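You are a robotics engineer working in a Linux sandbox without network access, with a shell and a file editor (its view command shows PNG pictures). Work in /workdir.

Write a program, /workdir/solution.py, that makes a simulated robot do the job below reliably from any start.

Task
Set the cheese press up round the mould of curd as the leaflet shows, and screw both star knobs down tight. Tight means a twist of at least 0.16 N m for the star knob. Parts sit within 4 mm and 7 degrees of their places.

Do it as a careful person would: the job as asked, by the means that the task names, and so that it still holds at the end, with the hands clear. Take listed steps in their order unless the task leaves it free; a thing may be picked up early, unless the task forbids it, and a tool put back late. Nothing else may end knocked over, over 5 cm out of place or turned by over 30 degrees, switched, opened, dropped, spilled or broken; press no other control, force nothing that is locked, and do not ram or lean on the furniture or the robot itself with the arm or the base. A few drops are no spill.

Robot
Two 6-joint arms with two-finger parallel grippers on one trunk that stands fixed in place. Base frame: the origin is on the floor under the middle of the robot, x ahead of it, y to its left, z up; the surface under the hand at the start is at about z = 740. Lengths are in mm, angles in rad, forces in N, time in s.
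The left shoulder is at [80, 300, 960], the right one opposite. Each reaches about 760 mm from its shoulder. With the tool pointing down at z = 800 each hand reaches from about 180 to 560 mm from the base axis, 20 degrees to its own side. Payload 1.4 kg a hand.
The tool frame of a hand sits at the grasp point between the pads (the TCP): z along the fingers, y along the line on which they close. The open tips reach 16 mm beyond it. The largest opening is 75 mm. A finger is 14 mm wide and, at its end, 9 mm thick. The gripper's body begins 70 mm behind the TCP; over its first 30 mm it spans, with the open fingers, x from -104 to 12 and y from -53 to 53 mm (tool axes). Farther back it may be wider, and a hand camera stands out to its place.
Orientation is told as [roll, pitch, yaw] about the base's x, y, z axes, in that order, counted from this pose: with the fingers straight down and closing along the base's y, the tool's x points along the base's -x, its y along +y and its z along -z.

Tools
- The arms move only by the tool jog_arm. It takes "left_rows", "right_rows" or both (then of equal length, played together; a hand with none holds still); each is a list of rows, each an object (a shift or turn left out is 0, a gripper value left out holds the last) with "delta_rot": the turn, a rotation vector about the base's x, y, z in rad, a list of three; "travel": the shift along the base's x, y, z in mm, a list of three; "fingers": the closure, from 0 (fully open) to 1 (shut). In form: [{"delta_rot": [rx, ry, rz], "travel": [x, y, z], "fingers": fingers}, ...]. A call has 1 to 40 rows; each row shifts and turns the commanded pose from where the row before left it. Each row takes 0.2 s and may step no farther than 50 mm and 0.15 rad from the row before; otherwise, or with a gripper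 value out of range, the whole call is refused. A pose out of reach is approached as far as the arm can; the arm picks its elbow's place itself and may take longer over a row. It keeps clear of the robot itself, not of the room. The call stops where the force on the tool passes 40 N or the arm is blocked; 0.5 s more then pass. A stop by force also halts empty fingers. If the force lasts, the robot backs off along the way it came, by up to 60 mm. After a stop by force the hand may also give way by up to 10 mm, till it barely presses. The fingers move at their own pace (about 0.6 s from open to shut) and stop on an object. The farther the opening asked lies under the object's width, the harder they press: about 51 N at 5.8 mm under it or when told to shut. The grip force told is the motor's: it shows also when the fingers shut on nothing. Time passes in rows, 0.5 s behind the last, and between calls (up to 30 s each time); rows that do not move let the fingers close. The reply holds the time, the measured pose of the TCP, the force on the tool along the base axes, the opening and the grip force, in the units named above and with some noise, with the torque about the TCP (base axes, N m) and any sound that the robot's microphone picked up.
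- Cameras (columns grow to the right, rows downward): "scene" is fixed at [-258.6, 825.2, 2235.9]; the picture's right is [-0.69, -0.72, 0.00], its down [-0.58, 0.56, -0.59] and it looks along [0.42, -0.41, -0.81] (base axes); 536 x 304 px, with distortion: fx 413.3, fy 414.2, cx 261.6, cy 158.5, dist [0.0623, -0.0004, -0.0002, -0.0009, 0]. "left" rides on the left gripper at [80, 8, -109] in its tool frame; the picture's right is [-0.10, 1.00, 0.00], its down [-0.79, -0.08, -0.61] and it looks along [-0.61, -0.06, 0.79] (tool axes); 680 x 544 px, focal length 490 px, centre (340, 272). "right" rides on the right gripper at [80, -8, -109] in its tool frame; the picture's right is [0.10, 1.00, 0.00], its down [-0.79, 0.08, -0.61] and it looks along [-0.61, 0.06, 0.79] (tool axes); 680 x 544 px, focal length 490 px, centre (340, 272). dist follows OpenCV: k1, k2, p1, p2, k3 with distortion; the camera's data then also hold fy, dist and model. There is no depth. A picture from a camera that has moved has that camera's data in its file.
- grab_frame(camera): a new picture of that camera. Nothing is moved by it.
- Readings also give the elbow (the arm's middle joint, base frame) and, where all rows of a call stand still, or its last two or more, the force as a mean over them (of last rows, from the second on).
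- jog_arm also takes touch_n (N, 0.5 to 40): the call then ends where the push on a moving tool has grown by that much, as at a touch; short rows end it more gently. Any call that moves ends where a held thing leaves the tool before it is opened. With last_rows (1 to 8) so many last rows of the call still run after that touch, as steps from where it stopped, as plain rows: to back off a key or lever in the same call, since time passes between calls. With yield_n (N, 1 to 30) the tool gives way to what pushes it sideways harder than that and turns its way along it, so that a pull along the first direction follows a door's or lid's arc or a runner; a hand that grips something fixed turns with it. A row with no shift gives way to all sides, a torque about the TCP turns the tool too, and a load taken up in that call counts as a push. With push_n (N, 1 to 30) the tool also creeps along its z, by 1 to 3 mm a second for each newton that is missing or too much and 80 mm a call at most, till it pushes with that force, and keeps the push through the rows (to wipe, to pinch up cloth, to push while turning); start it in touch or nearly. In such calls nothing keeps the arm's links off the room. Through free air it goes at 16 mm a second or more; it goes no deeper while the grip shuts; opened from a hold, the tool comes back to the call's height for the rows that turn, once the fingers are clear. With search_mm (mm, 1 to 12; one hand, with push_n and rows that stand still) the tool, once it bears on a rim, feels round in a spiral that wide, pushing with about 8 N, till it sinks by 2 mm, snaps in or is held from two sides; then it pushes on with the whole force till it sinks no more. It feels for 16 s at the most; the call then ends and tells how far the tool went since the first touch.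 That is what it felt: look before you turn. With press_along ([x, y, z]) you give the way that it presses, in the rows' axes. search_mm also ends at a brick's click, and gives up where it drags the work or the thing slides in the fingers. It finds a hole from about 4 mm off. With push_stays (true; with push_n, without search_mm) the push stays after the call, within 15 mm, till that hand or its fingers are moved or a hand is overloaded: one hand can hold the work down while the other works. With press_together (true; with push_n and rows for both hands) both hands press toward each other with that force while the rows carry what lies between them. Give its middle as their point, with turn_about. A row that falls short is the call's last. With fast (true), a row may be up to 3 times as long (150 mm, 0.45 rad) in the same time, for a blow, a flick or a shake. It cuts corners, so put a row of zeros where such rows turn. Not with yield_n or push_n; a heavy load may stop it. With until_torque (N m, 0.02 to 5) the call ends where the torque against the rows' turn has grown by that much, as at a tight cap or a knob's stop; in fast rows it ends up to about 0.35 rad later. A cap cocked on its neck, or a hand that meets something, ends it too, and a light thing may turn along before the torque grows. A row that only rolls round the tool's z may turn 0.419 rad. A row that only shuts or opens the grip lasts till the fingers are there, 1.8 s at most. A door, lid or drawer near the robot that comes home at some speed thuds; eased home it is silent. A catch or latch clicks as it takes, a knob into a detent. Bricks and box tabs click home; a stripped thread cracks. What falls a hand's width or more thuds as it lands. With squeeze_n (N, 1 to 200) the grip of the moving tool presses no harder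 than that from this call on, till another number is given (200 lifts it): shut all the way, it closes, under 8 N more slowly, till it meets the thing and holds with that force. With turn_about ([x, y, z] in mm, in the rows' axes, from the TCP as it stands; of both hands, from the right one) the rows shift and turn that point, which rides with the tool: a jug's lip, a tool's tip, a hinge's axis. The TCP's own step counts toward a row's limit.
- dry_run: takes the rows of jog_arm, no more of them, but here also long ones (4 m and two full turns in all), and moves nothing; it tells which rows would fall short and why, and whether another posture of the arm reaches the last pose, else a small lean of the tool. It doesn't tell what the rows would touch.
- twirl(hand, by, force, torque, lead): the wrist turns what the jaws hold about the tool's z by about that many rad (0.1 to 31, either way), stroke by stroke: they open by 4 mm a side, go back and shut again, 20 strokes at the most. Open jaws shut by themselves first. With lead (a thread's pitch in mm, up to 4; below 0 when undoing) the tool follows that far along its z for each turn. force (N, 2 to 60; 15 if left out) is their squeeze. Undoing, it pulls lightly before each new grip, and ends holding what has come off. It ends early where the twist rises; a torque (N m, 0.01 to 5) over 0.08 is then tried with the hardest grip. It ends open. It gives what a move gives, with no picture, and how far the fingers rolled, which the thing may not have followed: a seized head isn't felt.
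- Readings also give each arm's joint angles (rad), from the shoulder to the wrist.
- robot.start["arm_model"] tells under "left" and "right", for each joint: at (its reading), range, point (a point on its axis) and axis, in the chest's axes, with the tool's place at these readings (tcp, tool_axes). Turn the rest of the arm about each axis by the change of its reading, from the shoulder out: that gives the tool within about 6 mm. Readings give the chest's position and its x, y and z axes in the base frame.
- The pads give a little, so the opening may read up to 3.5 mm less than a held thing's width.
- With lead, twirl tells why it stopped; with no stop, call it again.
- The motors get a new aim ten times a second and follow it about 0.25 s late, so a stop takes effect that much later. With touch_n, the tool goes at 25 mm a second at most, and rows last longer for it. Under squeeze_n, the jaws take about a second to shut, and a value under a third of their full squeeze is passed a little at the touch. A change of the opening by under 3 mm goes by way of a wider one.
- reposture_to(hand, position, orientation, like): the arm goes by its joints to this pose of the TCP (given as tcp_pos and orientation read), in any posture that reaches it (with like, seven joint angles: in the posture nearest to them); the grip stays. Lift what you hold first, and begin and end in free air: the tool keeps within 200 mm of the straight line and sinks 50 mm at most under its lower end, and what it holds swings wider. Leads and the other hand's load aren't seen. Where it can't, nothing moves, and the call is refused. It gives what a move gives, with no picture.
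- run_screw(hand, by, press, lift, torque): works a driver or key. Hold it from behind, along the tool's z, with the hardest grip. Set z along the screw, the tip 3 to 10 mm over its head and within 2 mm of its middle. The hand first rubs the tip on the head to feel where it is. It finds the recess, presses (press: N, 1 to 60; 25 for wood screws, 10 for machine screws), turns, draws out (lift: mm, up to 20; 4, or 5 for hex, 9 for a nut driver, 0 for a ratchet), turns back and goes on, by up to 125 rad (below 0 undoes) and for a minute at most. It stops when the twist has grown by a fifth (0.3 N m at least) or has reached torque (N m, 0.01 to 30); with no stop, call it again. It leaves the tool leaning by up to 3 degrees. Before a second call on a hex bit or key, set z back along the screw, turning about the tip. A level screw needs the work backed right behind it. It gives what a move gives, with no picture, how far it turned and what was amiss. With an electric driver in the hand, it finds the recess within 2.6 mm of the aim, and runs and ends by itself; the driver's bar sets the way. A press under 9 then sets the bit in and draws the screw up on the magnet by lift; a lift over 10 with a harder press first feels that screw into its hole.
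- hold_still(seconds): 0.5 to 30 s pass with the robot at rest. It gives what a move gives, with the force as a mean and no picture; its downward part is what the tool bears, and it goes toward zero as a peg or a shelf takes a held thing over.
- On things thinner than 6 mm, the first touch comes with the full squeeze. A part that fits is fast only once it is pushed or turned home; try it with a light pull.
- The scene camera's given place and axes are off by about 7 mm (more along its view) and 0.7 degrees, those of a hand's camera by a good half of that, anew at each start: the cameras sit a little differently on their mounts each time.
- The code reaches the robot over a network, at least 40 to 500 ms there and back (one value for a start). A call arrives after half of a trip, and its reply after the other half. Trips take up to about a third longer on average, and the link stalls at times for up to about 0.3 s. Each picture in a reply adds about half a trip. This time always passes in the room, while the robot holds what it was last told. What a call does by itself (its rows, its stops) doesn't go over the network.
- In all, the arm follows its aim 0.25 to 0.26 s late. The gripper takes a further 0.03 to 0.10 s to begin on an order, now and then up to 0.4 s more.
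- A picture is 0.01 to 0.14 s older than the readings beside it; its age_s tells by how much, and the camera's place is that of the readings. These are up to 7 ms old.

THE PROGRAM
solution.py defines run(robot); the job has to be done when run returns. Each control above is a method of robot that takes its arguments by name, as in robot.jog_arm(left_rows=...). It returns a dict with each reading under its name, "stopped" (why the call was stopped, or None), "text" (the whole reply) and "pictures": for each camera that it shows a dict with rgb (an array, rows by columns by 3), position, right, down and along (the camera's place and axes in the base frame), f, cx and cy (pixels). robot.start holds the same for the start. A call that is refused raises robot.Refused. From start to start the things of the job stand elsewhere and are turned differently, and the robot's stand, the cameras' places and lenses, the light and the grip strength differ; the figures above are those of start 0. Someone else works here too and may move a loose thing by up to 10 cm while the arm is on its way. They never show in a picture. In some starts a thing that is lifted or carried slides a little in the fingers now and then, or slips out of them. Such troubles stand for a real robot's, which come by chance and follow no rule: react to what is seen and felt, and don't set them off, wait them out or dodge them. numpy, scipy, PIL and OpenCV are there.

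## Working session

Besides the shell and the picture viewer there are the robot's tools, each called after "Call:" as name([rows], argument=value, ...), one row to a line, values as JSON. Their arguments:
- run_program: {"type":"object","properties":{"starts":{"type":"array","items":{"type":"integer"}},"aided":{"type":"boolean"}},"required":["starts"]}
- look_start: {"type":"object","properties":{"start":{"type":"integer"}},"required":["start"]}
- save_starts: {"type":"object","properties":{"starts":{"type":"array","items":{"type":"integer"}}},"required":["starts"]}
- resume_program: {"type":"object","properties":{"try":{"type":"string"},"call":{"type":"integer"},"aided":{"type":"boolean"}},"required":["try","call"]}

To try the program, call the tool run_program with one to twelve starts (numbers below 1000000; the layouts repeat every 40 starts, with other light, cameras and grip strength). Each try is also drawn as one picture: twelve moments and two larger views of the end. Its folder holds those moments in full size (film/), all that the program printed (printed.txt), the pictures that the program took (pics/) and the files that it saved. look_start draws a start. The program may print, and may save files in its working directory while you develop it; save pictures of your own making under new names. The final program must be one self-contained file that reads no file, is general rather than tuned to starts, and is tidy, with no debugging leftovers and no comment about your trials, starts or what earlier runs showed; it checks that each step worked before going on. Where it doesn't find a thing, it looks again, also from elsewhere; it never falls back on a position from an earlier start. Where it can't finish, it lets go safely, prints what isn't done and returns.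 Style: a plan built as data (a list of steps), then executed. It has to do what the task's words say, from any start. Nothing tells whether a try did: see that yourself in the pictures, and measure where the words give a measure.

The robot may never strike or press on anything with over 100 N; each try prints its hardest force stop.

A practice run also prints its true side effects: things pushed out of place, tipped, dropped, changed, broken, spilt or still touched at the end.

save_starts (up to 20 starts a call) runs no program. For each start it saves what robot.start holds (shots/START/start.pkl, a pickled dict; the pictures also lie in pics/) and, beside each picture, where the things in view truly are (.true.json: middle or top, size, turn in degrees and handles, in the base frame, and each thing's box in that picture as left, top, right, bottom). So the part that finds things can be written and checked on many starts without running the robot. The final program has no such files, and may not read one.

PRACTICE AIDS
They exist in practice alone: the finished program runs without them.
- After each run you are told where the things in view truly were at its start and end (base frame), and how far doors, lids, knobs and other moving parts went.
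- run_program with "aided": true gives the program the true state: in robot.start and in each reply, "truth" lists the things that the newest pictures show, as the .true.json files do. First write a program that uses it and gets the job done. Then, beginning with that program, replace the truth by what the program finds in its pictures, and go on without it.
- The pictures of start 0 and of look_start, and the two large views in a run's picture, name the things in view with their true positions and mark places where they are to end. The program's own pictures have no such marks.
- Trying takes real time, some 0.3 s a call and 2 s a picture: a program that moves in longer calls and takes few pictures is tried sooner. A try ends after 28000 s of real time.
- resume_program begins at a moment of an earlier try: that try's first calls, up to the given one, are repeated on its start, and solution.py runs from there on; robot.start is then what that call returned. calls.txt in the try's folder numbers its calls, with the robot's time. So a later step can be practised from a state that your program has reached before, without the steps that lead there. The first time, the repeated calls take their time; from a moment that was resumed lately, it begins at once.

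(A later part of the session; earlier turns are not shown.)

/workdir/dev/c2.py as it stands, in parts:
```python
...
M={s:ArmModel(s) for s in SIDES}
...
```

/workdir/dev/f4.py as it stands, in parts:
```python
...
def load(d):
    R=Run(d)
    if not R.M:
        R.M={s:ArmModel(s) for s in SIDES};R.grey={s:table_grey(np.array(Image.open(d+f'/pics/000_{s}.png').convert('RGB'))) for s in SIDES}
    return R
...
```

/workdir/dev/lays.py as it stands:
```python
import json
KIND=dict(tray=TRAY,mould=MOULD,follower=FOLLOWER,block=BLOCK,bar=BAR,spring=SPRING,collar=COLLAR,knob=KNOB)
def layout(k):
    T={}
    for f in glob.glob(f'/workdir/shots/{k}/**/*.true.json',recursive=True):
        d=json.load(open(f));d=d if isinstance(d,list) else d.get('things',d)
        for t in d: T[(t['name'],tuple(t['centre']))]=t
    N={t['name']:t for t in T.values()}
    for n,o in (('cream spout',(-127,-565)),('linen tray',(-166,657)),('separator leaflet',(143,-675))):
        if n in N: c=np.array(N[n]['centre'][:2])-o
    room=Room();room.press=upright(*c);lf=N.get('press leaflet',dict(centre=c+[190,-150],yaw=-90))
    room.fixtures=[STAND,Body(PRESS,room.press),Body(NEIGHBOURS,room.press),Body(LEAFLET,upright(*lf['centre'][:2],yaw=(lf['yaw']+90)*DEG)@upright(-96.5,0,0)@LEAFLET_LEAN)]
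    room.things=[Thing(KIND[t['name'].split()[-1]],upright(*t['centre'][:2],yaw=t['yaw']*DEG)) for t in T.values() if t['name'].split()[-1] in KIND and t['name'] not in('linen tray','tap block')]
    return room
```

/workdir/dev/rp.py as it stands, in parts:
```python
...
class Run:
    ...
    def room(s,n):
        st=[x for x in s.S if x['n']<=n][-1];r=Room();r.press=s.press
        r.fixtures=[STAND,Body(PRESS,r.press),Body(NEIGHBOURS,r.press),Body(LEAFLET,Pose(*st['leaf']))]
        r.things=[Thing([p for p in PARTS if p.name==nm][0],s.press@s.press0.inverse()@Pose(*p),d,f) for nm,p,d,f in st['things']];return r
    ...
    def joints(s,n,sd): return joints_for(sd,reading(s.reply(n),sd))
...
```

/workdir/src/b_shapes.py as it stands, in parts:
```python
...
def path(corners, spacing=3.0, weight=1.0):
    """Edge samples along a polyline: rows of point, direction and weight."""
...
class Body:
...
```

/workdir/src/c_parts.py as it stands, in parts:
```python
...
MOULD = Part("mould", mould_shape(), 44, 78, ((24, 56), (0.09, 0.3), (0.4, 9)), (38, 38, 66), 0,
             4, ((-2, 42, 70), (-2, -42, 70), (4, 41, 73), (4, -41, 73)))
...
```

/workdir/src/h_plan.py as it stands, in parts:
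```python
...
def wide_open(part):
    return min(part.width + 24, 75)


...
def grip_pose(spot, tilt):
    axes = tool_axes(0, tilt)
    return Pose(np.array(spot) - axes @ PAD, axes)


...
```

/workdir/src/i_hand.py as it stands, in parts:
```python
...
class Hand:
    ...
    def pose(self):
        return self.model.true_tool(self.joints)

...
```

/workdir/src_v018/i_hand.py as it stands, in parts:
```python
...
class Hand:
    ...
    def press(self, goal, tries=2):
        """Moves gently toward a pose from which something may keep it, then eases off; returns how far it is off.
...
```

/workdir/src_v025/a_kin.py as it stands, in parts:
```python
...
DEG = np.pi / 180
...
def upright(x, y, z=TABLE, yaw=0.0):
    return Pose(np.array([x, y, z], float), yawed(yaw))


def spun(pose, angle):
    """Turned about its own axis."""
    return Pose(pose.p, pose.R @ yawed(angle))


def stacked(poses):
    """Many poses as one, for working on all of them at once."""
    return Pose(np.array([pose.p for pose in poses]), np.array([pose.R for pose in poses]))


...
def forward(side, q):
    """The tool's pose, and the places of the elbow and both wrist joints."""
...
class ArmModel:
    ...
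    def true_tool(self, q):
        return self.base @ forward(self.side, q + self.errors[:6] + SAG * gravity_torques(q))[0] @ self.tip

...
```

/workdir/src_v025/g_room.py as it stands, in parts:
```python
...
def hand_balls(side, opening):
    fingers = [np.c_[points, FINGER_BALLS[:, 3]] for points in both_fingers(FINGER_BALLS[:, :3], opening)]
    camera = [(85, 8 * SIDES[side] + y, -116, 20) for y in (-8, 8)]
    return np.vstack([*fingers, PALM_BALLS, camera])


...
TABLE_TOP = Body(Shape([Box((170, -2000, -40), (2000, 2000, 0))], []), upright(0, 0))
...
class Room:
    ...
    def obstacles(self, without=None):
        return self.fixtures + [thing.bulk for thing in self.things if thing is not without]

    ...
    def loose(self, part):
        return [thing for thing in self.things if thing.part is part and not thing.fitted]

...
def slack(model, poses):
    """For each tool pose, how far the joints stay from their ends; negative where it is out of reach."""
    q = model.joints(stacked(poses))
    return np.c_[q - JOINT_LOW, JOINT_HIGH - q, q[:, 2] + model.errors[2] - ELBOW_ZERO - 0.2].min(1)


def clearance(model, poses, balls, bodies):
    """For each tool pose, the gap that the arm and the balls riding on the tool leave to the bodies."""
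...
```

View /workdir/runs/026_start160/film.png

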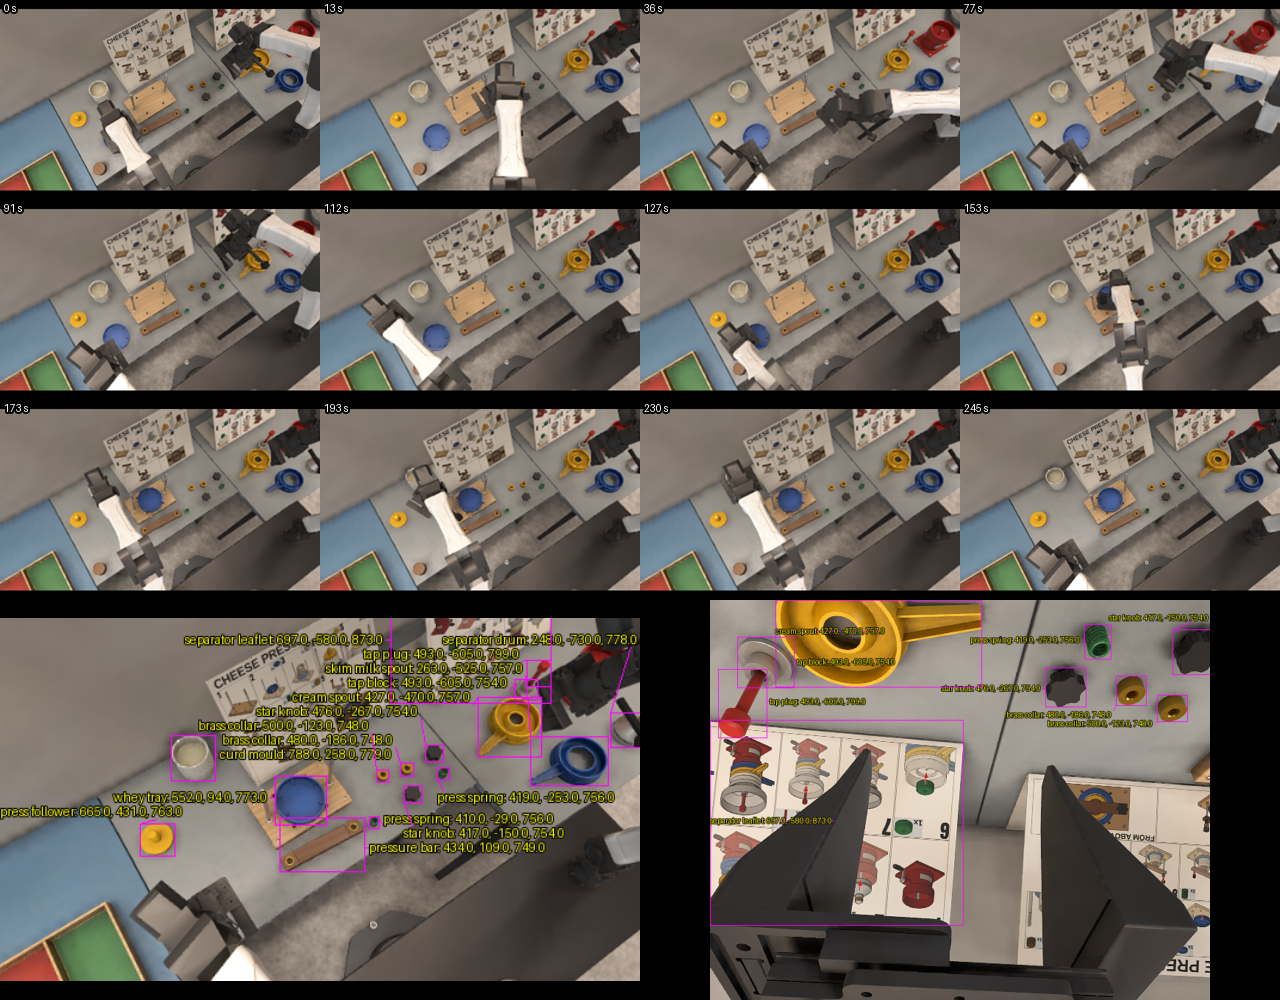

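```bash
cd /workdir/dev; export OMP_NUM_THREADS=1; cat > f5.py <<'E'
from rp import *
for d,at in (('026_start160',(788,258)),('023_start101',(788,60))):
    R=Run(d);room=R.room(R.S[-1]['n']);th=room.loose(MOULD)[0];th.pose=upright(*at);M=R.M['left'];print(d,room.press.p,room.fixtures[3].pose.p)
    obs=room.obstacles(th);balls=hand_balls('left',wide_open(MOULD));own=[TABLE_TOP,Body(MOULD.shape,th.pose)]
    rows=[]
    for spot in MOULD.grips+((-12,40,72),(-12,-40,72),(4,41,76),(4,-41,76)):
        for tilt in np.arange(15,91,5):
            g=grip_pose(spot,tilt*DEG);yaws=np.arange(-90,91,5);T=[spun(th.pose,y*DEG)@g for y in yaws]
            q=M.joints(stacked(T));kn=np.array([np.linalg.norm(forward('left',qq)[0].p-forward('left',qq)[0].p) for qq in q])
            miss=np.array([np.linalg.norm(M.true_tool(qq).p-t.p) for qq,t in zip(q,T)])
            sl=slack(M,T);c=clearance(M,T,balls,obs);o=clearance(M,T,balls,own)
            rows+=[(spot,tilt,y,round(s,2),round(m,1),round(a,1),round(b,1)) for y,s,m,a,b in zip(yaws,sl,miss,c,o)]
    ok=[r for r in rows if r[5]>0 and r[6]>0];ok.sort(key=lambda r:(r[4]>3)*r[4]-r[3])
    for r in ok[:14]: print('  ',[np.array(x).tolist() for x in r])
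E
python f5.py; cat c2.py
```

```text
026_start160 [554.02  94.75 740.  ] [658.76 -52.93 740.  ]
   [[4, 41, 76], 75, 10, 0.21, 0.0, 30.0, 0.8]
   [[4, 41, 76], 75, 15, 0.21, 0.0, 30.0, 0.8]
   [[4, -41, 76], 75, -20, 0.21, 0.0, 30.0, 0.8]
   [[4, -41, 76], 75, -15, 0.21, 0.0, 28.9, 0.8]
   [[4, 41, 76], 75, 5, 0.2, 0.0, 30.0, 0.8]
   [[4, 41, 76], 75, 20, 0.19, 0.0, 22.6, 0.8]
   [[4, -41, 76], 75, -25, 0.19, 0.0, 30.0, 0.8]
   [[4, -41, 76], 75, -10, 0.19, 0.0, 20.7, 0.8]
   [[4, 41, 76], 75, 0, 0.16, 0.0, 30.0, 0.8]
   [[4, 41, 76], 75, 25, 0.15, 0.0, 11.1, 0.8]
   [[4, -41, 76], 75, -30, 0.15, 0.0, 30.0, 0.8]
   [[4, -41, 76], 75, -5, 0.15, 0.0, 10.0, 0.8]
   [[4, 41, 76], 70, 10, 0.1, 0.0, 30.0, 4.2]
   [[4, 41, 76], 70, 15, 0.1, 0.0, 30.0, 4.2]
023_start101 [ 553.56 -105.5   740.  ] [ 650.08 -241.2   740.  ]
   [[4, 41, 76], 75, -10, -0.45, 1.7, 22.1, 0.8]
   [[4, 41, 76], 75, -5, -0.45, 0.4, 18.4, 0.8]
   [[4, 41, 76], 75, 0, -0.45, 0.6, 13.6, 0.8]
   [[4, 41, 76], 75, 5, -0.45, 2.4, 9.1, 0.8]
   [[4, -41, 76], 75, -40, -0.45, 1.8, 20.7, 0.8]
   [[4, -41, 76], 75, -35, -0.45, 0.4, 14.9, 0.8]
   [[4, -41, 76], 75, -30, -0.45, 0.5, 12.3, 0.8]
   [[4, -41, 76], 75, -25, -0.45, 2.1, 13.3, 0.8]
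   [[4, 41, 76], 75, -15, -0.45, 4.5, 16.9, 0.8]
   [[4, -41, 76], 75, -45, -0.45, 4.8, 29.1, 0.8]
   [[4, -41, 76], 75, -20, -0.45, 5.3, 16.4, 0.8]
   [[4, 41, 76], 75, 10, -0.45, 5.7, 6.8, 0.8]
   [[4, 41, 76], 75, -20, -0.45, 8.9, 11.9, 0.8]
   [[4, -41, 76], 70, -35, -0.45, 9.3, 11.8, 4.2]
from fin import *
exec(open('dev/lays.py').read())
M={s:ArmModel(s) for s in SIDES}
rng=np.random.default_rng(int(sys.argv[1]))
def case(k,i,rng):
    room=layout(k)
    for j,step in enumerate(PLAN[:i+1]):
        part=step.part;goal=room.press@upright(*step.at,step.seat,step.yaw);c=room.loose(part)
        if not c: return None
        th=max(c,key=lambda t:t.pose.p[1])
        if j<i: th.pose=goal;th.fitted=True
    for _ in range(50):
        a=rng.uniform(0,6.28);d=rng.uniform(60,100);p=th.pose.shifted(d*np.array([np.cos(a),np.sin(a),0]))
        b=part_balls(part)
        if p.p[0]>180+part.radius*(part is not BAR) and gaps(room.obstacles(th),p.world(b[:,:3])[None],b[:,3])[0]>1: break
    else: return None
    th.pose=p
    return room,th,goal,step
if __name__=='__main__':
  for n in range(int(sys.argv[2])):
    k=rng.integers(40);i=rng.choice([0,1,1,2,3,4,5,7,9]);c=case(k,i,rng)
    if not c: continue
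    room,th,goal,step=c;t0=time.time()
    ca,end=plan_carry(M,room,th,goal,27,step.rise+HOVER,[])
    print(k,i,th.part.name,th.pose.p[:2].round(),(th.pose.p-room.press.p)[:2].round(),'FAIL' if not ca else f"{ca.side[0]}{ca.manner[2]/DEG:.0f}/{ca.cost:.1f} {'' if end is goal else 'via'}",round(time.time()-t0),flush=True)
```

```bash
cd /workdir/dev; export OMP_NUM_THREADS=1; cat lays.py; python - <<'E'
import glob,re,pickle,numpy as np,os
for f in sorted(glob.glob('/workdir/runs/0[12]*/lines.txt')):
    L=open(f).read().split('\n');last={}
    if not os.path.exists(f.replace('lines.txt','state0.pkl')): continue
    st=pickle.load(open(f.replace('lines.txt','state0.pkl'),'rb'));seen=set()
    for l in L:
        m=re.search(r'plan (.*?) \[(.*?)\]',l)
        if m:
            p=np.array(m[2].split(),float);T=[t[1][0] for t in st['things'] if t[0]==m[1]]
            if T and p[2]<750:
                o=min(T,key=lambda t:np.linalg.norm(t-p));d=np.linalg.norm((o-p)[:2])
                if d>25 and m[1] not in seen and not (m[1] in last and 'direct' not in last[m[1]]):
                    seen.add(m[1]);print(f[14:27],m[1],o[:2].round(),p[:2].round(),round(d),round(np.degrees(np.arctan2(*(p-o)[1::-1]))),'press',st['press'][0][:2].round())
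            last[m[1]]=l
E
```

```text
import json
KIND=dict(tray=TRAY,mould=MOULD,follower=FOLLOWER,block=BLOCK,bar=BAR,spring=SPRING,collar=COLLAR,knob=KNOB)
def layout(k):
    T={}
    for f in glob.glob(f'/workdir/shots/{k}/**/*.true.json',recursive=True):
        d=json.load(open(f));d=d if isinstance(d,list) else d.get('things',d)
        for t in d: T[(t['name'],tuple(t['centre']))]=t
    N={t['name']:t for t in T.values()}
    for n,o in (('cream spout',(-127,-565)),('linen tray',(-166,657)),('separator leaflet',(143,-675))):
        if n in N: c=np.array(N[n]['centre'][:2])-o
    room=Room();room.press=upright(*c);lf=N.get('press leaflet',dict(centre=c+[190,-150],yaw=-90))
    room.fixtures=[STAND,Body(PRESS,room.press),Body(NEIGHBOURS,room.press),Body(LEAFLET,upright(*lf['centre'][:2],yaw=(lf['yaw']+90)*DEG)@upright(-96.5,0,0)@LEAFLET_LEAN)]
    room.things=[Thing(KIND[t['name'].split()[-1]],upright(*t['centre'][:2],yaw=t['yaw']*DEG)) for t in T.values() if t['name'].split()[-1] in KIND and t['name'] not in('linen tray','tap block')]
    return room
014_start54/l collar [ 354. -299.] [ 295. -338.] 71 -146 press [456. -55.]
015_start65/l bar [341. -45.] [ 280. -101.] 83 -137 press [454.  46.]
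015_start65/l spring [465. -77.] [406. 420.] 501 97 press [454.  46.]
017_start80/l whey tray [490. 322.] [566. 352.] 82 22 press [553.  94.]
017_start89/l collar [ 485. -278.] [ 370. -388.] 159 -136 press [ 502. -106.]
017_start92/l mould [692. 242.] [620. 272.] 78 158 press [552.  44.]
017_start92/l collar [ 506. -164.] [ 529. -175.] 26 -26 press [552.  44.]
017_start95/l mould [522. 154.] [508. 243.] 90 99 press [ 502. -104.]
018_start41/l star knob [ 458. -268.] [ 419. -143.] 131 107 press [553.  -5.]
018_start67/l mould [529. 242.] [454. 269.] 80 160 press [503.  45.]
020_start41/l whey tray [439. 216.] [471. 307.] 96 71 press [552.  -5.]
022_start101/ mould [702.  72.] [788.  58.] 88 -9 press [ 554. -105.]
022_start108/ collar [ 317. -180.] [ 392. -188.] 75 -6 press [452.  -6.]
022_start111/ bar [435.  43.] [406. -38.] 87 -110 press [554.  -5.]
022_start115/ bar [326. -19.] [300.  64.] 87 107 press [453.  -5.]
022_start119/ spring [326. -40.] [362. -85.] 58 -51 press [500.  -6.]
024_start127/ collar [ 444. -302.] [ 434. -392.] 90 -96 press [ 503. -103.]
024_start127/ star knob [ 454. -446.] [ 367. -351.] 128 133 press [ 503. -103.]
024_start128/ collar [ 398. -200.] [ 372. -290.] 94 -106 press [503.  -6.]
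024_start131/ mould [607.  47.] [509. 114.] 118 146 press [ 452. -105.]
024_start131/ collar [ 484. -402.] [ 276. -310.] 228 156 press [ 452. -105.]
024_start131/ star knob [ 378. -369.] [ 316. -460.] 109 -124 press [ 452. -105.]
024_start133/ follower [632. 377.] [575. 372.] 57 -175 press [552.  46.]
024_start134/ spring [375. -99.] [ 309. -409.] 317 -102 press [455. -54.]
024_start134/ collar [ 353. -298.] [ 294. -336.] 70 -147 press [455. -54.]
024_start136/ mould [687. 129.] [731. 218.] 100 64 press [503.  -6.]
024_start143/ mould [466. 256.] [451. 344.] 90 100 press [404.  46.]
024_start153/ whey tray [263. 282.] [330. 249.] 75 -26 press [403.  47.]
025_start138/ mould [736. 126.] [574. 164.] 167 167 press [553. -55.]
025_start144/ spring [ 475. -273.] [ 321. -316.] 160 -164 press [452. -54.]
025_start146/ collar [ 547. -144.] [ 351. -298.] 250 -142 press [504.  45.]
025_start150/ whey tray [402. 229.] [474. 230.] 72 1 press [503.  -7.]
025_start150/ collar [ 487. -167.] [ 372. -274.] 157 -137 press [503.  -7.]
025_start152/ mould [641. 147.] [700. 159.] 60 12 press [503. -55.]
025_start152/ star knob [ 461. -359.] [ 352. -290.] 130 148 press [503. -55.]
025_start158/ mould [683. 185.] [536. 215.] 150 168 press [552.  -4.]
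026_start160/ mould [718. 281.] [788. 261.] 73 -15 press [554.  95.]
026_start163/ mould [632. 255.] [663. 345.] 96 71 press [454.  97.]
026_start166/ bar [261. -25.] [279.  30.] 58 72 press [404.  44.]
026_start171/ star knob [ 378. -370.] [ 316. -461.] 110 -124 press [ 451. -107.]
026_start181/ collar [ 434. -383.] [ 396. -441.] 69 -123 press [ 554. -105.]
026_start186/ collar [ 544. -140.] [ 350. -298.] 250 -141 press [503.  45.]
026_start189/ star knob [ 431. -182.] [ 342. -140.] 99 155 press [504.  45.]
026_start192/ mould [641. 147.] [706. 190.] 78 33 press [503. -54.]
```

```bash
cd /workdir && ls && ls src dev && wc -l src/*.py && ls runs | tail -30
```

```text
dev
pics
runs
shots
solution.py
src
src_v014
src_v018
src_v022
src_v025
start0
dev:
a1.py
a2.py
a3.py
armx.py
b1.py
b2.py
b3.py
b4.py
b5.py
b6.py
b7.py
b8.py
b9.py
b_try.py
ba.pkl
c1.py
c2.py
c2_1.txt
c2_2.txt
c3.py
c4.py
c5.py
c6.py
cal17.pkl
cal23.pkl
d1.py
d2.py
d3.py
d4.py
d5.py
d6.py
d7.py
e1.py
e2.py
e3.py
e4.py
e_ins.py
ed.py
f1.py
f2.py
f3.py
f4.py
f5.py
fin.py
kin.py
lag.npy
lay.py
lay2.py
lays.py
lib.py
m1.png
m17.png
m2.png
m23.png
m3.png
m_013_start17.png
m_013_start2.png
m_013_start31.png
mk.py
mont.py
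o.txt
o1.txt
o2.txt
obs.pkl
obs_013_start17.pkl
obs_013_start2.pkl
obs_013_start31.pkl
obs_013_start7.pkl
obs_014_start42.pkl
obs_014_start47.pkl
obs_014_start54.pkl
obs_014_start61.pkl
obs_014_start65.pkl
obs_014_start71.pkl
ov.py
ovs.py
pnp.pkl
rp.py
s17_5.pkl
shp.py
st.pkl
suffix.py
t1.py
t10.py
t11.py
t12.py
t13.py
t14.py
t15.py
t16.py
t2.py
t3.py
t4.py
t5.py
t6.py
t7.py
t8.py
t9.py
u1.py
u10.py
u11.py
u12.py
u13.py
u14.py
u14a.txt
u14b.txt
u2.py
u3.py
u4.py
u5.py
u6.py
u7.py
u8.py
u9.py
v1.py
v2.py
v3.py
v4.py
v5.py
v6.py
vis.py
w1.py
w2.py
w3.py
w4.py
w5.py
w6.py
w7.py
x1.py
x_fric.py
x_hyst.py
x_photo.py
x_reach.py
y1.py
y2.py
y3.py
y4.py
y5.py
y6.py
y7.py
y8.py
y9.py
z1.py
z2.py
z3.py
z4.py
z5.py
z6.py
z7.py

src:
a_kin.py
b_shapes.py
c_parts.py
d_vision.py
e_calib.py
f_find.py
g_room.py
h_plan.py
i_hand.py
j_job.py
  200 src/a_kin.py
  185 src/b_shapes.py
  116 src/c_parts.py
  190 src/d_vision.py
  115 src/e_calib.py
   78 src/f_find.py
  149 src/g_room.py
  253 src/h_plan.py
  135 src/i_hand.py
  443 src/j_job.py
 1864 total
024_start131
024_start133
024_start134
024_start136
024_start143
024_start153
025_start137
025_start138
025_start139
025_start142
025_start144
025_start146
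025_start149
025_start150
025_start152
025_start154
025_start156
025_start158
026_start160
026_start161
026_start163
026_start166
026_start170
026_start171
026_start178
026_start181
026_start186
026_start189
026_start192
026_start198
```

```bash
cd /workdir && cat src/a_kin.py src/b_shapes.py src/c_parts.py
```

```text
"""Sets up the cheese press as its leaflet shows and screws both star knobs tight.

The hand cameras do all the finding. Each arm is first calibrated on the press itself; every part is then
measured on the table, again in the fingers, and against its place before it is lowered.
Lengths are in mm, angles in rad. A body's origin is the middle of its underside.
"""
from contextlib import suppress
from copy import copy
from dataclasses import dataclass
from functools import lru_cache
from itertools import compress, cycle, islice, product

import cv2
import numpy as np
from scipy.optimize import least_squares
from scipy.sparse.csgraph import dijkstra
from scipy.spatial import ConvexHull
from scipy.spatial.transform import Rotation

TABLE = 740.0
AHEAD, LEFT, UP = np.eye(3)
LEVEL = AHEAD + LEFT  # as a factor, it keeps the level part of a vector
DEG = np.pi / 180
SIDES = {"left": 1, "right": -1}


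class Trouble(Exception):
    """A step did not work out."""


# ---------------------------------------------------------------- geometry and kinematics

def unit(v):
    return v / np.linalg.norm(v, axis=-1, keepdims=True)


def dot(a, b):
    return (a * b).sum(-1, keepdims=True)


def turn(rotvec):
    return cv2.Rodrigues(np.asarray(rotvec, float))[0]


def rotvec(R):
    return Rotation.from_matrix(R).as_rotvec()


def yawed(angle):
    return turn(UP * angle)


def heading(v):
    return np.arctan2(v[1], v[0])


def wrap(angle, period=2 * np.pi):
    return (angle + period / 2) % period - period / 2


def lean(R):
    """The angle between a body's axis and the vertical."""
    return np.arccos(np.clip(R[2, 2], -1, 1))


FINGERS_DOWN = np.diag([-1.0, 1.0, -1.0])


def tool_axes(yaw, tilt, roll=0.0):
    """The tool leaning by tilt from straight down toward the heading yaw, closing level unless rolled."""
    return yawed(yaw) @ turn([0, -tilt, 0]) @ yawed(roll) @ FINGERS_DOWN


@dataclass
class Pose:
    p: np.ndarray
    R: np.ndarray

    def __matmul__(self, other):
        return Pose(self.p + (self.R @ other.p[..., None])[..., 0], self.R @ other.R)

    def inverse(self):
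        return Pose(-self.R.T @ self.p, self.R.T)

    def world(self, points):
        return np.asarray(points, float) @ self.R.T + self.p

    def local(self, points):
        return (points - self.p) @ self.R

    def shifted(self, by):
        return Pose(self.p + by, self.R)

    def swung(self, angle, centre):
        """Turned about the vertical through centre."""
        return Pose(centre + yawed(angle) @ (self.p - centre), yawed(angle) @ self.R)

    def way_to(self, other, step, angle_step):
        """Evenly spaced poses up to the other one."""
        shift, spin = other.p - self.p, rotvec(other.R @ self.R.T)
        n = int(np.ceil(max(np.linalg.norm(shift) / step, np.linalg.norm(spin) / angle_step, 1)))
        return [Pose(self.p + shift * k / n, turn(spin * k / n) @ self.R) for k in range(1, n + 1)]


def upright(x, y, z=TABLE, yaw=0.0):
    return Pose(np.array([x, y, z], float), yawed(yaw))


def spun(pose, angle):
    """Turned about its own axis."""
    return Pose(pose.p, pose.R @ yawed(angle))


def stacked(poses):
    """Many poses as one, for working on all of them at once."""
    return Pose(np.array([pose.p for pose in poses]), np.array([pose.R for pose in poses]))


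ORIGIN = upright(0, 0, 0)

UPPER_ARM, FOREARM, ELBOW_ZERO, WRIST = 264.0, 252.24, 0.2401, 74.0
TOOL_SIDE, TOOL_LENGTH = 44.0, 166.3
JOINT_LOW = np.array([-2.4, -1.3, 0.68, -1.45, 0.25, -1.95])
JOINT_HIGH = np.array([2.4, 1.9, 2.85, 1.45, 2.89, 1.95])
HOME_JOINTS = np.array([0, 0.473, 1.623, 1.049, np.pi / 2, 0])
SAG = np.array([0, 1.0e-3, 1.2e-3, 5e-3, 15e-3, 0])  # rad per N m of gravity torque


def arm_base(side):
    return np.array([60.0, 300.0 * SIDES[side], 960.0])


def forward(side, q):
    """The tool's pose, and the places of the elbow and both wrist joints."""
    s, q = SIDES[side], q.T[..., None]
    out, across = np.cos(q[0]) * AHEAD - s * np.sin(q[0]) * LEFT, s * np.sin(q[0]) * AHEAD + np.cos(q[0]) * LEFT
    fore, tilt = q[1] + q[2] - ELBOW_ZERO, np.pi - q[1] - q[2] - q[3]
    swing, roll = s * (q[4] - np.pi / 2), -s * q[5]
    down, back = np.sin(tilt) * out - np.cos(tilt) * UP, -np.cos(tilt) * out - np.sin(tilt) * UP
    elbow = arm_base(side) + 20 * out + UPPER_ARM * (np.sin(q[1]) * out + np.cos(q[1]) * UP)
    wrist = elbow + FOREARM * (np.sin(fore) * out + np.cos(fore) * UP)
    knuckle = wrist + WRIST * down
    z, sideways = np.cos(swing) * down + np.sin(swing) * across, np.cos(swing) * across - np.sin(swing) * down
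    x, y = np.cos(roll) * back + np.sin(roll) * sideways, np.cos(roll) * sideways - np.sin(roll) * back
    return Pose(knuckle + TOOL_LENGTH * z + TOOL_SIDE * x, np.stack([x, y, z], -1)), np.array([elbow, wrist, knuckle])


def joints_for(side, tool):
    """The joint angles for a tool pose; beyond the arm's length, those of the stretched arm."""
    s, (x, y, z) = SIDES[side], (tool.R[..., k] for k in range(3))
    knuckle = tool.p - TOOL_LENGTH * z - TOOL_SIDE * x - arm_base(side)
    azimuth = np.arctan2(dot(knuckle, LEFT), dot(knuckle, AHEAD))
    out, across = np.cos(azimuth) * AHEAD + np.sin(azimuth) * LEFT, np.cos(azimuth) * LEFT - np.sin(azimuth) * AHEAD
    tilt, swing = np.arctan2(dot(z, out), -dot(z, UP)), np.arcsin(dot(z, across).clip(-1, 1))
    a, b = dot(knuckle, out) - 20 - WRIST * np.sin(tilt), dot(knuckle, UP) + WRIST * np.cos(tilt)
    bend = np.arccos(((a * a + b * b - UPPER_ARM ** 2 - FOREARM ** 2) / (2 * UPPER_ARM * FOREARM)).clip(-1, 1))
    shoulder = np.arctan2(a, b) - np.arctan2(FOREARM * np.sin(bend), UPPER_ARM + FOREARM * np.cos(bend))
    elbow, back = bend + ELBOW_ZERO, -np.cos(tilt) * out - np.sin(tilt) * UP
    return np.concatenate([-s * azimuth, shoulder, elbow, np.pi - tilt - shoulder - elbow, np.pi / 2 + s * swing,
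                           -s * np.arctan2(-dot(back, y), dot(back, x))], -1)


def gravity_torques(q):
    q = q.T
    tilt, swing = np.pi - q[1] - q[2] - q[3], q[4] - np.pi / 2
    wrist = np.sin(tilt) * (0.94 + 0.52 * np.cos(swing))
    elbow, none = wrist + 4.8 * np.sin(q[1] + q[2] - ELBOW_ZERO), 0 * wrist
    return np.array([none, elbow + 7.8 * np.sin(q[1]), elbow, wrist, -0.52 * np.sin(swing) * np.cos(tilt), none]).T


class ArmModel:
    """Links what an arm reads to where its tool and camera truly are."""

    # The usual size and the spread of: the joints' offsets, the camera's shift and turn, the tool's error in the
    # home posture, the base's lean, and the tool's shift on the wrist
    USUAL = np.r_[np.zeros(12), -1.1, 0, 0.6, 0, -0.0175, 0.5, 0, -1.3]
    SPREAD = np.r_[0.007, 0.006, 0.007, 0.04, 0.03, 0.045, [3.5] * 3, [0.004] * 3, 1, 1, 1.3, 0.0045, 0.0065, [1.1] * 3]

    def __init__(self, side):
        k = -SIDES[side]
        axes = np.array([[0.0976 * k, 0.9952, 0], [-0.7869, 0.0772 * k, -0.6122], [-0.6093, 0.0597 * k, 0.7907]])
        self.side = side
        self.given_mount = Pose(np.array([80, -7.8 * k, -109.2]), Rotation.from_matrix(axes.T).as_matrix())
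        self.set_errors(self.USUAL)

    def set_errors(self, errors):
        self.errors, self.base, self.tip = errors, Pose(np.zeros(3), turn([*errors[15:17], 0])), upright(*errors[17:])
        self.base.p = errors[12:15] + forward(self.side, HOME_JOINTS)[0].p - self.true_tool(HOME_JOINTS).p
        self.mount = Pose(self.given_mount.p + errors[6:9], turn(errors[9:12]) @ self.given_mount.R)

    def true_tool(self, q):
        return self.base @ forward(self.side, q + self.errors[:6] + SAG * gravity_torques(q))[0] @ self.tip

    def true_joints(self, true_tool):
        return joints_for(self.side, self.base.inverse() @ true_tool @ self.tip.inverse())

    def joints(self, true_tool):
        """The joint readings at which the tool truly has this pose."""
        q = self.true_joints(true_tool) - self.errors[:6]
        return q - SAG * gravity_torques(q - SAG * gravity_torques(q))


# ---------------------------------------------------------------- solids and their visible edges

def signed_distance(*excess):
    """The distance to a solid, from how far points lie beyond each of its bounds."""
    excess = np.array(excess)
    return np.minimum(excess.max(0), 0) + np.sqrt((np.maximum(excess, 0) ** 2).sum(0))


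def span_between(start, way, low, high):
    """Where rays enter and leave a layer, as fractions of their way."""
    way = np.where(np.abs(way) < 1e-6, 1e-6, way)
    a, b = (low + 0.2 - start) / way, (high - 0.2 - start) / way
    return np.minimum(a, b), np.maximum(a, b)


def span_in_circle(start, way, radius):
    a, b = (way ** 2).sum(1) + 1e-9, way @ start
    half = np.sqrt(np.maximum(b * b - a * (start @ start - radius ** 2), 0))
    return (-b - half) / a, (-b + half) / a


@dataclass
class Drum:
    """An upright cylinder, or with a bore a tube."""
    radius: float
    low: float
    high: float
    bore: float = 0.0
    at: tuple = (0.0, 0.0)

    @property
    def reach(self):
        return np.hypot(np.hypot(*self.at) + self.radius, self.high)

    def distance(self, points):
        r, z = np.hypot(points[:, 0] - self.at[0], points[:, 1] - self.at[1]), points[:, 2]
        across = np.maximum(r - self.radius, self.bore - r) if self.bore else r - self.radius
        return signed_distance(across, np.maximum(self.low - z, z - self.high))

    def hides(self, eye, points):
        way, start = points - eye, eye[:2] - self.at
        a, b = span_between(eye[2], way[:, 2], self.low, self.high)
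        c, d = span_in_circle(start, way[:, :2], self.radius - 0.2)
        enter, leave = np.maximum(np.maximum(a, c), 0), np.minimum(np.minimum(b, d), 1)
        if not self.bore:
            return enter < leave
        c, d = span_in_circle(start, way[:, :2], self.bore + 0.2)
        return (enter < leave) & ((enter < c) | (leave > d))


class Box:
    def __init__(self, low, high, frame=ORIGIN):
        self.low, self.high, self.frame = np.array(low, float), np.array(high, float), frame
        self.corners = frame.world(list(product(*zip(low, high))))
        self.reach = np.linalg.norm(self.corners, axis=1).max()

    def distance(self, points):
        points = self.frame.local(points)
        return signed_distance(*np.maximum(self.low - points, points - self.high).T)

    def hides(self, eye, points):
        a, b = span_between(self.frame.local(eye), (points - eye) @ self.frame.R, self.low, self.high)
        return np.maximum(a.max(1), 0) < np.minimum(b.min(1), 1)

    def edges(self, spacing=6.0):
        pairs = [[i, i | bit] for i in range(8) for bit in (1, 2, 4) if not i & bit]
        return np.vstack([path(self.corners[pair], spacing) for pair in pairs])


class Hull:
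    """The convex solid round some points."""

    def __init__(self, points):
        self.faces, self.reach = ConvexHull(points).equations, np.linalg.norm(points, axis=1).max()

    def hides(self, eye, points):
        outside, inward = self.faces[:, :3] @ eye + self.faces[:, 3], (eye - points) @ self.faces[:, :3].T
        crossing = outside / np.where(np.abs(inward) < 1e-9, 1e-9, inward)
        return np.where(inward > -1e-9, crossing, 0).max(1) < np.where(inward > -1e-9, 1, crossing).min(1).clip(max=1)


def path(corners, spacing=3.0, weight=1.0):
    """Edge samples along a polyline: rows of point, direction and weight."""
    corners, rows = np.array(corners, float), []
    for a, b in zip(corners, corners[1:]):
        n = int(np.ceil(np.linalg.norm(b - a) / spacing))
        rows.append(np.c_[a + np.outer(np.arange(n) + 0.5, b - a) / n, np.tile([*unit(b - a), weight], (n, 1))])
    return np.vstack(rows)


def ring(radius, z, at=(0, 0), weight=1.0):
    n = int(np.clip(3 * radius, 12, 72))
    a = np.arange(n) * 2 * np.pi / n
    return np.c_[at[0] + radius * np.cos(a), at[1] + radius * np.sin(a), np.full(n, z),
                 -np.sin(a), np.cos(a), np.zeros(n), np.full(n, weight)]


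def flanks(drum, eye):
    """Edge samples along the two sides of a drum's silhouette."""
    toward = eye[:2] - drum.at
    half = np.arccos(min(drum.radius / np.linalg.norm(toward), 1))
    n = int(np.clip((drum.high - drum.low) / 2.5, 3, 36))
    z = np.tile(drum.low + (drum.high - drum.low) * (np.arange(n) + 0.5) / n, 2)
    a = np.repeat(heading(toward) + np.array([-half, half]), n)
    return np.c_[drum.at + drum.radius * np.c_[np.cos(a), np.sin(a)], z, np.tile([0, 0, 1, 1], (2 * n, 1))]


class Shape:
    def __init__(self, solids, marks, rounds=()):
        self.solids, self.marks, self.rounds = solids, np.vstack([np.zeros((0, 7)), *marks]), rounds
        self.reach = max((solid.reach for solid in solids), default=0)

    def edges(self, eye):
        return np.vstack([self.marks] + [flanks(drum, eye) for drum in self.rounds])


class Slender(Shape):
    """A long shape, much foreshortened from close by, whose samples are spread evenly as the eye sees them."""

    def edges(self, eye):
        sight = self.marks[:, :3] - eye
        spans = np.cumsum(np.linalg.norm(np.cross(self.marks[:, 3:6], sight), axis=1) / (sight ** 2).sum(1))
        return self.marks[np.searchsorted(spans, np.linspace(0, spans[-1], 360, endpoint=False))]


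class Coil(Shape):
    """A right-handed helix of round wire, of which only the silhouette counts."""

    def __init__(self, radius, wire, low, high, turns):
        super().__init__([Drum(radius, low + 3.5 * wire, high - 3.5 * wire)], [])
        a = np.linspace(0, 2 * np.pi * turns, int(36 * turns) + 1)
        self.line = np.c_[radius * np.cos(a), radius * np.sin(a), np.linspace(low + wire, high - wire, len(a))]
        self.along, self.wire = unit(np.gradient(self.line, axis=0)), wire

    def edges(self, eye):
        sight = self.line - eye
        aside = self.wire * unit(np.cross(self.along, sight))
        aside, line = np.vstack([aside, -aside]), np.tile(self.line, (2, 1))
        misses = (sight ** 2).sum(1) - (unit(line + 1.5 * aside - eye) @ sight.T) ** 2
        outermost = misses.min(1) > 1.4 * self.wire ** 2
        return np.c_[line + aside, np.tile(self.along, (2, 1)), np.ones(len(line))][outermost]


class Star(Shape):
    """A head with six lobes on a hub."""

    def __init__(self, radius, hub, low, high):
        a = np.arange(37) * 10 * DEG
        self.rim = (radius - 2.4 * (1 - np.cos(6 * a)))[:, None] * np.c_[np.cos(a), np.sin(a)]
        self.low, self.high, hub = low, high, Drum(hub, 0, low)
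        lobes = [Drum(4.6, low, high, at=at * (1 - 5 / radius)) for at in self.rim[:-1:6]]
        rims = [path(np.c_[self.rim, np.full(37, z)], 9) for z in (low, high)]
        super().__init__([hub, Drum(radius - 5, low, high), *lobes], [*rims, ring(hub.radius, 0)], [hub])

    def edges(self, eye):
        bearings = wrap(heading((self.rim - eye[:2]).T) - heading(-eye))
        sides = self.rim[[bearings.argmin(), bearings.argmax()]]
        return np.vstack([super().edges(eye)] + [path([(*at, self.low), (*at, self.high)], 2) for at in sides])


@dataclass
class Body:
    shape: Shape
    pose: Pose

    def distance(self, points):
        points = self.pose.local(points)
        return np.min([solid.distance(points) for solid in self.shape.solids], axis=0)

    def hides(self, eye, points):
        eye, points = self.pose.local(eye), self.pose.local(points)
        return np.any([np.zeros(len(points))] + [solid.hides(eye, points) for solid in self.shape.solids], axis=0)


class Group:
    """Bodies that count as one shape."""

    def __init__(self, bodies):
        self.solids = bodies

    def edges(self, eye):
        rows = [(body.pose, body.shape.edges(body.pose.local(eye))) for body in self.solids]
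        return np.vstack([np.c_[pose.world(e[:, :3]), e[:, 3:6] @ pose.R.T, e[:, 6]] for pose, e in rows])


# ---------------------------------------------------------------- the gripper, the press and its parts

FINGER_BACK = np.array([[6, 2.1, 15.6], [4.6, 7.8, -10.3], [6.1, 18.6, -40.2]])
FINGER_FRONT = np.array([[6, 0, 15.6], [-6.4, 0, 15.5], [-24.1, 0.5, -3.7], [-48, 1.6, -34.7]])


def both_fingers(points, opening):
    return [(np.asarray(points) + [0, opening / 2, 0]) * [1, sign, 1] for sign in (1, -1)]


def finger_shape(opening):
    return Shape([], [path(edge) for line in (FINGER_BACK, FINGER_FRONT) for edge in both_fingers(line, opening)])


def gripper_pieces(side, opening):
    """Convex pieces that together cover what a hand's camera sees of its gripper."""
    tip = [*FINGER_BACK[:2], *FINGER_FRONT[:3]]
    root = [FINGER_BACK[1], FINGER_FRONT[2], (4.6, 0, -10.3), (-56, 1.9, -45), (7, 24, -53), (7, 24, -75), (7, 0, -75)]
    rack = np.array(list(product((8, -30), (opening / 2 - 37, opening / 2 + 24), (-60, -80))))
    return both_fingers(tip, opening) + both_fingers(root, opening) + [rack * [1, SIDES[side], 1]]


PALE_WOOD = ((28, 38), (0.26, 0.55), (0.45, 9))  # hue, saturation, brightness against the table's
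BOARD = np.array([69.7, 112, 21.8])
RODS, ROD_TOP, BLOCK_TOP = [(0, 88), (0, -88)], 212.0, 133.0
PEGS, SCREWS = list(product((47.4, -47.4), repeat=2)), list(product((56, -56), (98, -98)))


def press_shape():
    board = Box(BOARD * [-1, -1, 0.1], BOARD)
    rods = [drum for at in RODS for drum in (Drum(4.9, 27, 160, at=at), Drum(4.6, 160, ROD_TOP, at=at))]
    flanges = [Drum(9, BOARD[2], 27, at=at) for at in RODS]
    pegs = [Drum(3.6, BOARD[2], 34, at=at) for at in PEGS]
    marks = [ring(r, z, at, 0.5) for r, z in ((9, 27), (3.3, ROD_TOP)) for at in RODS]
    marks += [ring(4, BOARD[2], at, 0.5) for at in SCREWS]
    rounds = rods + [Drum(3.6, BOARD[2], 30, at=at) for at in PEGS]
    return Shape([board, *rods, *flanges, *pegs], [board.edges(), *marks], rounds)


PRESS = press_shape()


@dataclass(eq=False)
class Part:
    """A kind of loose part: how it looks and how it is held."""
    name: str
    shape: Shape
    radius: float
    height: float
    colour: tuple  # hue, saturation and brightness ranges
    patch: tuple  # half length, half width and height of the patch that has this colour
    period: float  # the turn after which it looks the same; 0 if it is round
    width: float  # between the pads
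    grips: tuple  # where the pads' middle goes, for a tool that heads along the part's x
    count: int = 1

    @property
    def bulk(self):
        """The shape that the hands keep clear of."""
        return Shape([Drum(self.radius, 0, self.height)], []) if self.radius < 25 else self.shape


def tray_shape():
    wall = Drum(62, 0, 21.6, 58)
    ribs = [Box((45.3, -2, 5), (58, 2, 12.6), upright(0, 0, 0, k * 60 * DEG)) for k in range(6)]
    rings = [ring(62, 21.6), ring(58, 21.6), ring(62, 1.8, weight=0.4), ring(58, 5, weight=0.5)]
    return Shape([wall, Drum(62, 0, 5), *ribs], rings + [rib.edges(5) * [1, 1, 1, 1, 1, 1, 0.4] for rib in ribs], [wall])


def mould_shape():
    wall = Drum(44, 0, 77.5, 40.3)
    rings = [ring(44, 77.5), ring(41.4, 77.5, weight=0.6), ring(44, 1.8), ring(40.3, 51, weight=0.4)]
    return Shape([wall, Drum(44, 0, 51)], rings, [wall])


def follower_shape():
    disc, stem = Drum(38.8, 0, 10.8), Drum(11.7, 10.8, 41.3)
    rings = [ring(38.8, 10.8), ring(38.8, 1.5), ring(11.7, 10.8), ring(7.2, 46)]
    return Shape([disc, stem, Drum(7.2, 10.8, 46)], rings, [disc, stem])


def bar_shape():
    bar = Box((-106, -17.8, 0), (106, 17.8, 17.7))
    return Slender([bar], [bar.edges(2)] + [ring(r, 17.7, at[::-1]) for at in RODS for r in (9.7, 7.8)])


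def sleeve(radius, low, high, bore=0.0):
    drum = Drum(radius, low, high, bore)
    return Shape([drum], [ring(radius, low), ring(radius, high)] + [ring(bore, high)] * bool(bore), [drum])


def leaflet_shape():
    """An A3 sheet on a wedge, in the sheet's own frame, with the large picture of the press from above."""
    frames = [[(0, y0, z0), (0, y1, z0), (0, y1, z1), (0, y0, z1), (0, y0, z0)]
              for y0, y1, z0, z1 in ((-210, 210, 2, 297), (-155, -44, 12, 81))]
    return Shape([Box((0, -210, 0), (180, 210, 297))], [path(frames[0], 12), path(frames[1], 5)])


LEAFLET, LEAFLET_LEAN = leaflet_shape(), Pose(np.zeros(3), turn([0, 27 * DEG, 0]))
DARK_WOOD, YELLOW = ((10, 28), (0.25, 0.7), (0.1, 9)), ((33, 58), (0.5, 1), (0.2, 9))
TRAY = Part("whey tray", tray_shape(), 62, 22, ((213, 236), (0.28, 1), (0.1, 9)), (62, 62, 14), 60 * DEG,
            4, ((-4, 60, 18.5), (-4, -60, 18.5)))
MOULD = Part("mould", mould_shape(), 44, 78, ((24, 56), (0.09, 0.3), (0.4, 9)), (38, 38, 66), 0,
             4, ((-2, 42, 70), (-2, -42, 70), (4, 41, 73), (4, -41, 73)))
FOLLOWER = Part("follower", follower_shape(), 39, 46, YELLOW, (39, 39, 8), 0, 22.5, ((0, 0, 35),))
BLOCK = Part("pusher block", sleeve(25.7, 0.5, 41.5), 26, 42, DARK_WOOD, (26, 26, 21), 0, 52, ((0, 0, 28), (0, 0, 34)))
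BAR = Part("bar", bar_shape(), 108, 18, DARK_WOOD, (106, 18, 14), np.pi,
           36, ((0, 0, 14), (-30, 0, 14), (-55, 0, 14), (-85, 0, 14)))
SPRING = Part("spring", Coil(8.6, 1.65, -0.7, 32.7, 6), 11, 32, ((90, 170), (0.16, 1), (0.1, 9)), (11, 11, 16),
              2 * np.pi, 21, ((0, 0, 21), (-3, 0, 28)), count=2)
COLLAR = Part("collar", sleeve(14.4, 0, 15.8, 6.9), 14.5, 16, YELLOW, (14, 14, 8), 0,
              29, ((0, 0, 14), (-3, 0, 16)), count=2)
KNOB = Part("star knob", Star(21.6, 10.7, 12.3, 28.1), 21, 28, ((0, 360), (0, 0.35), (0, 0.68)), (19, 19, 20),
            60 * DEG, 38, ((4, 0, 19), (0, 0, 23)), count=2)
```

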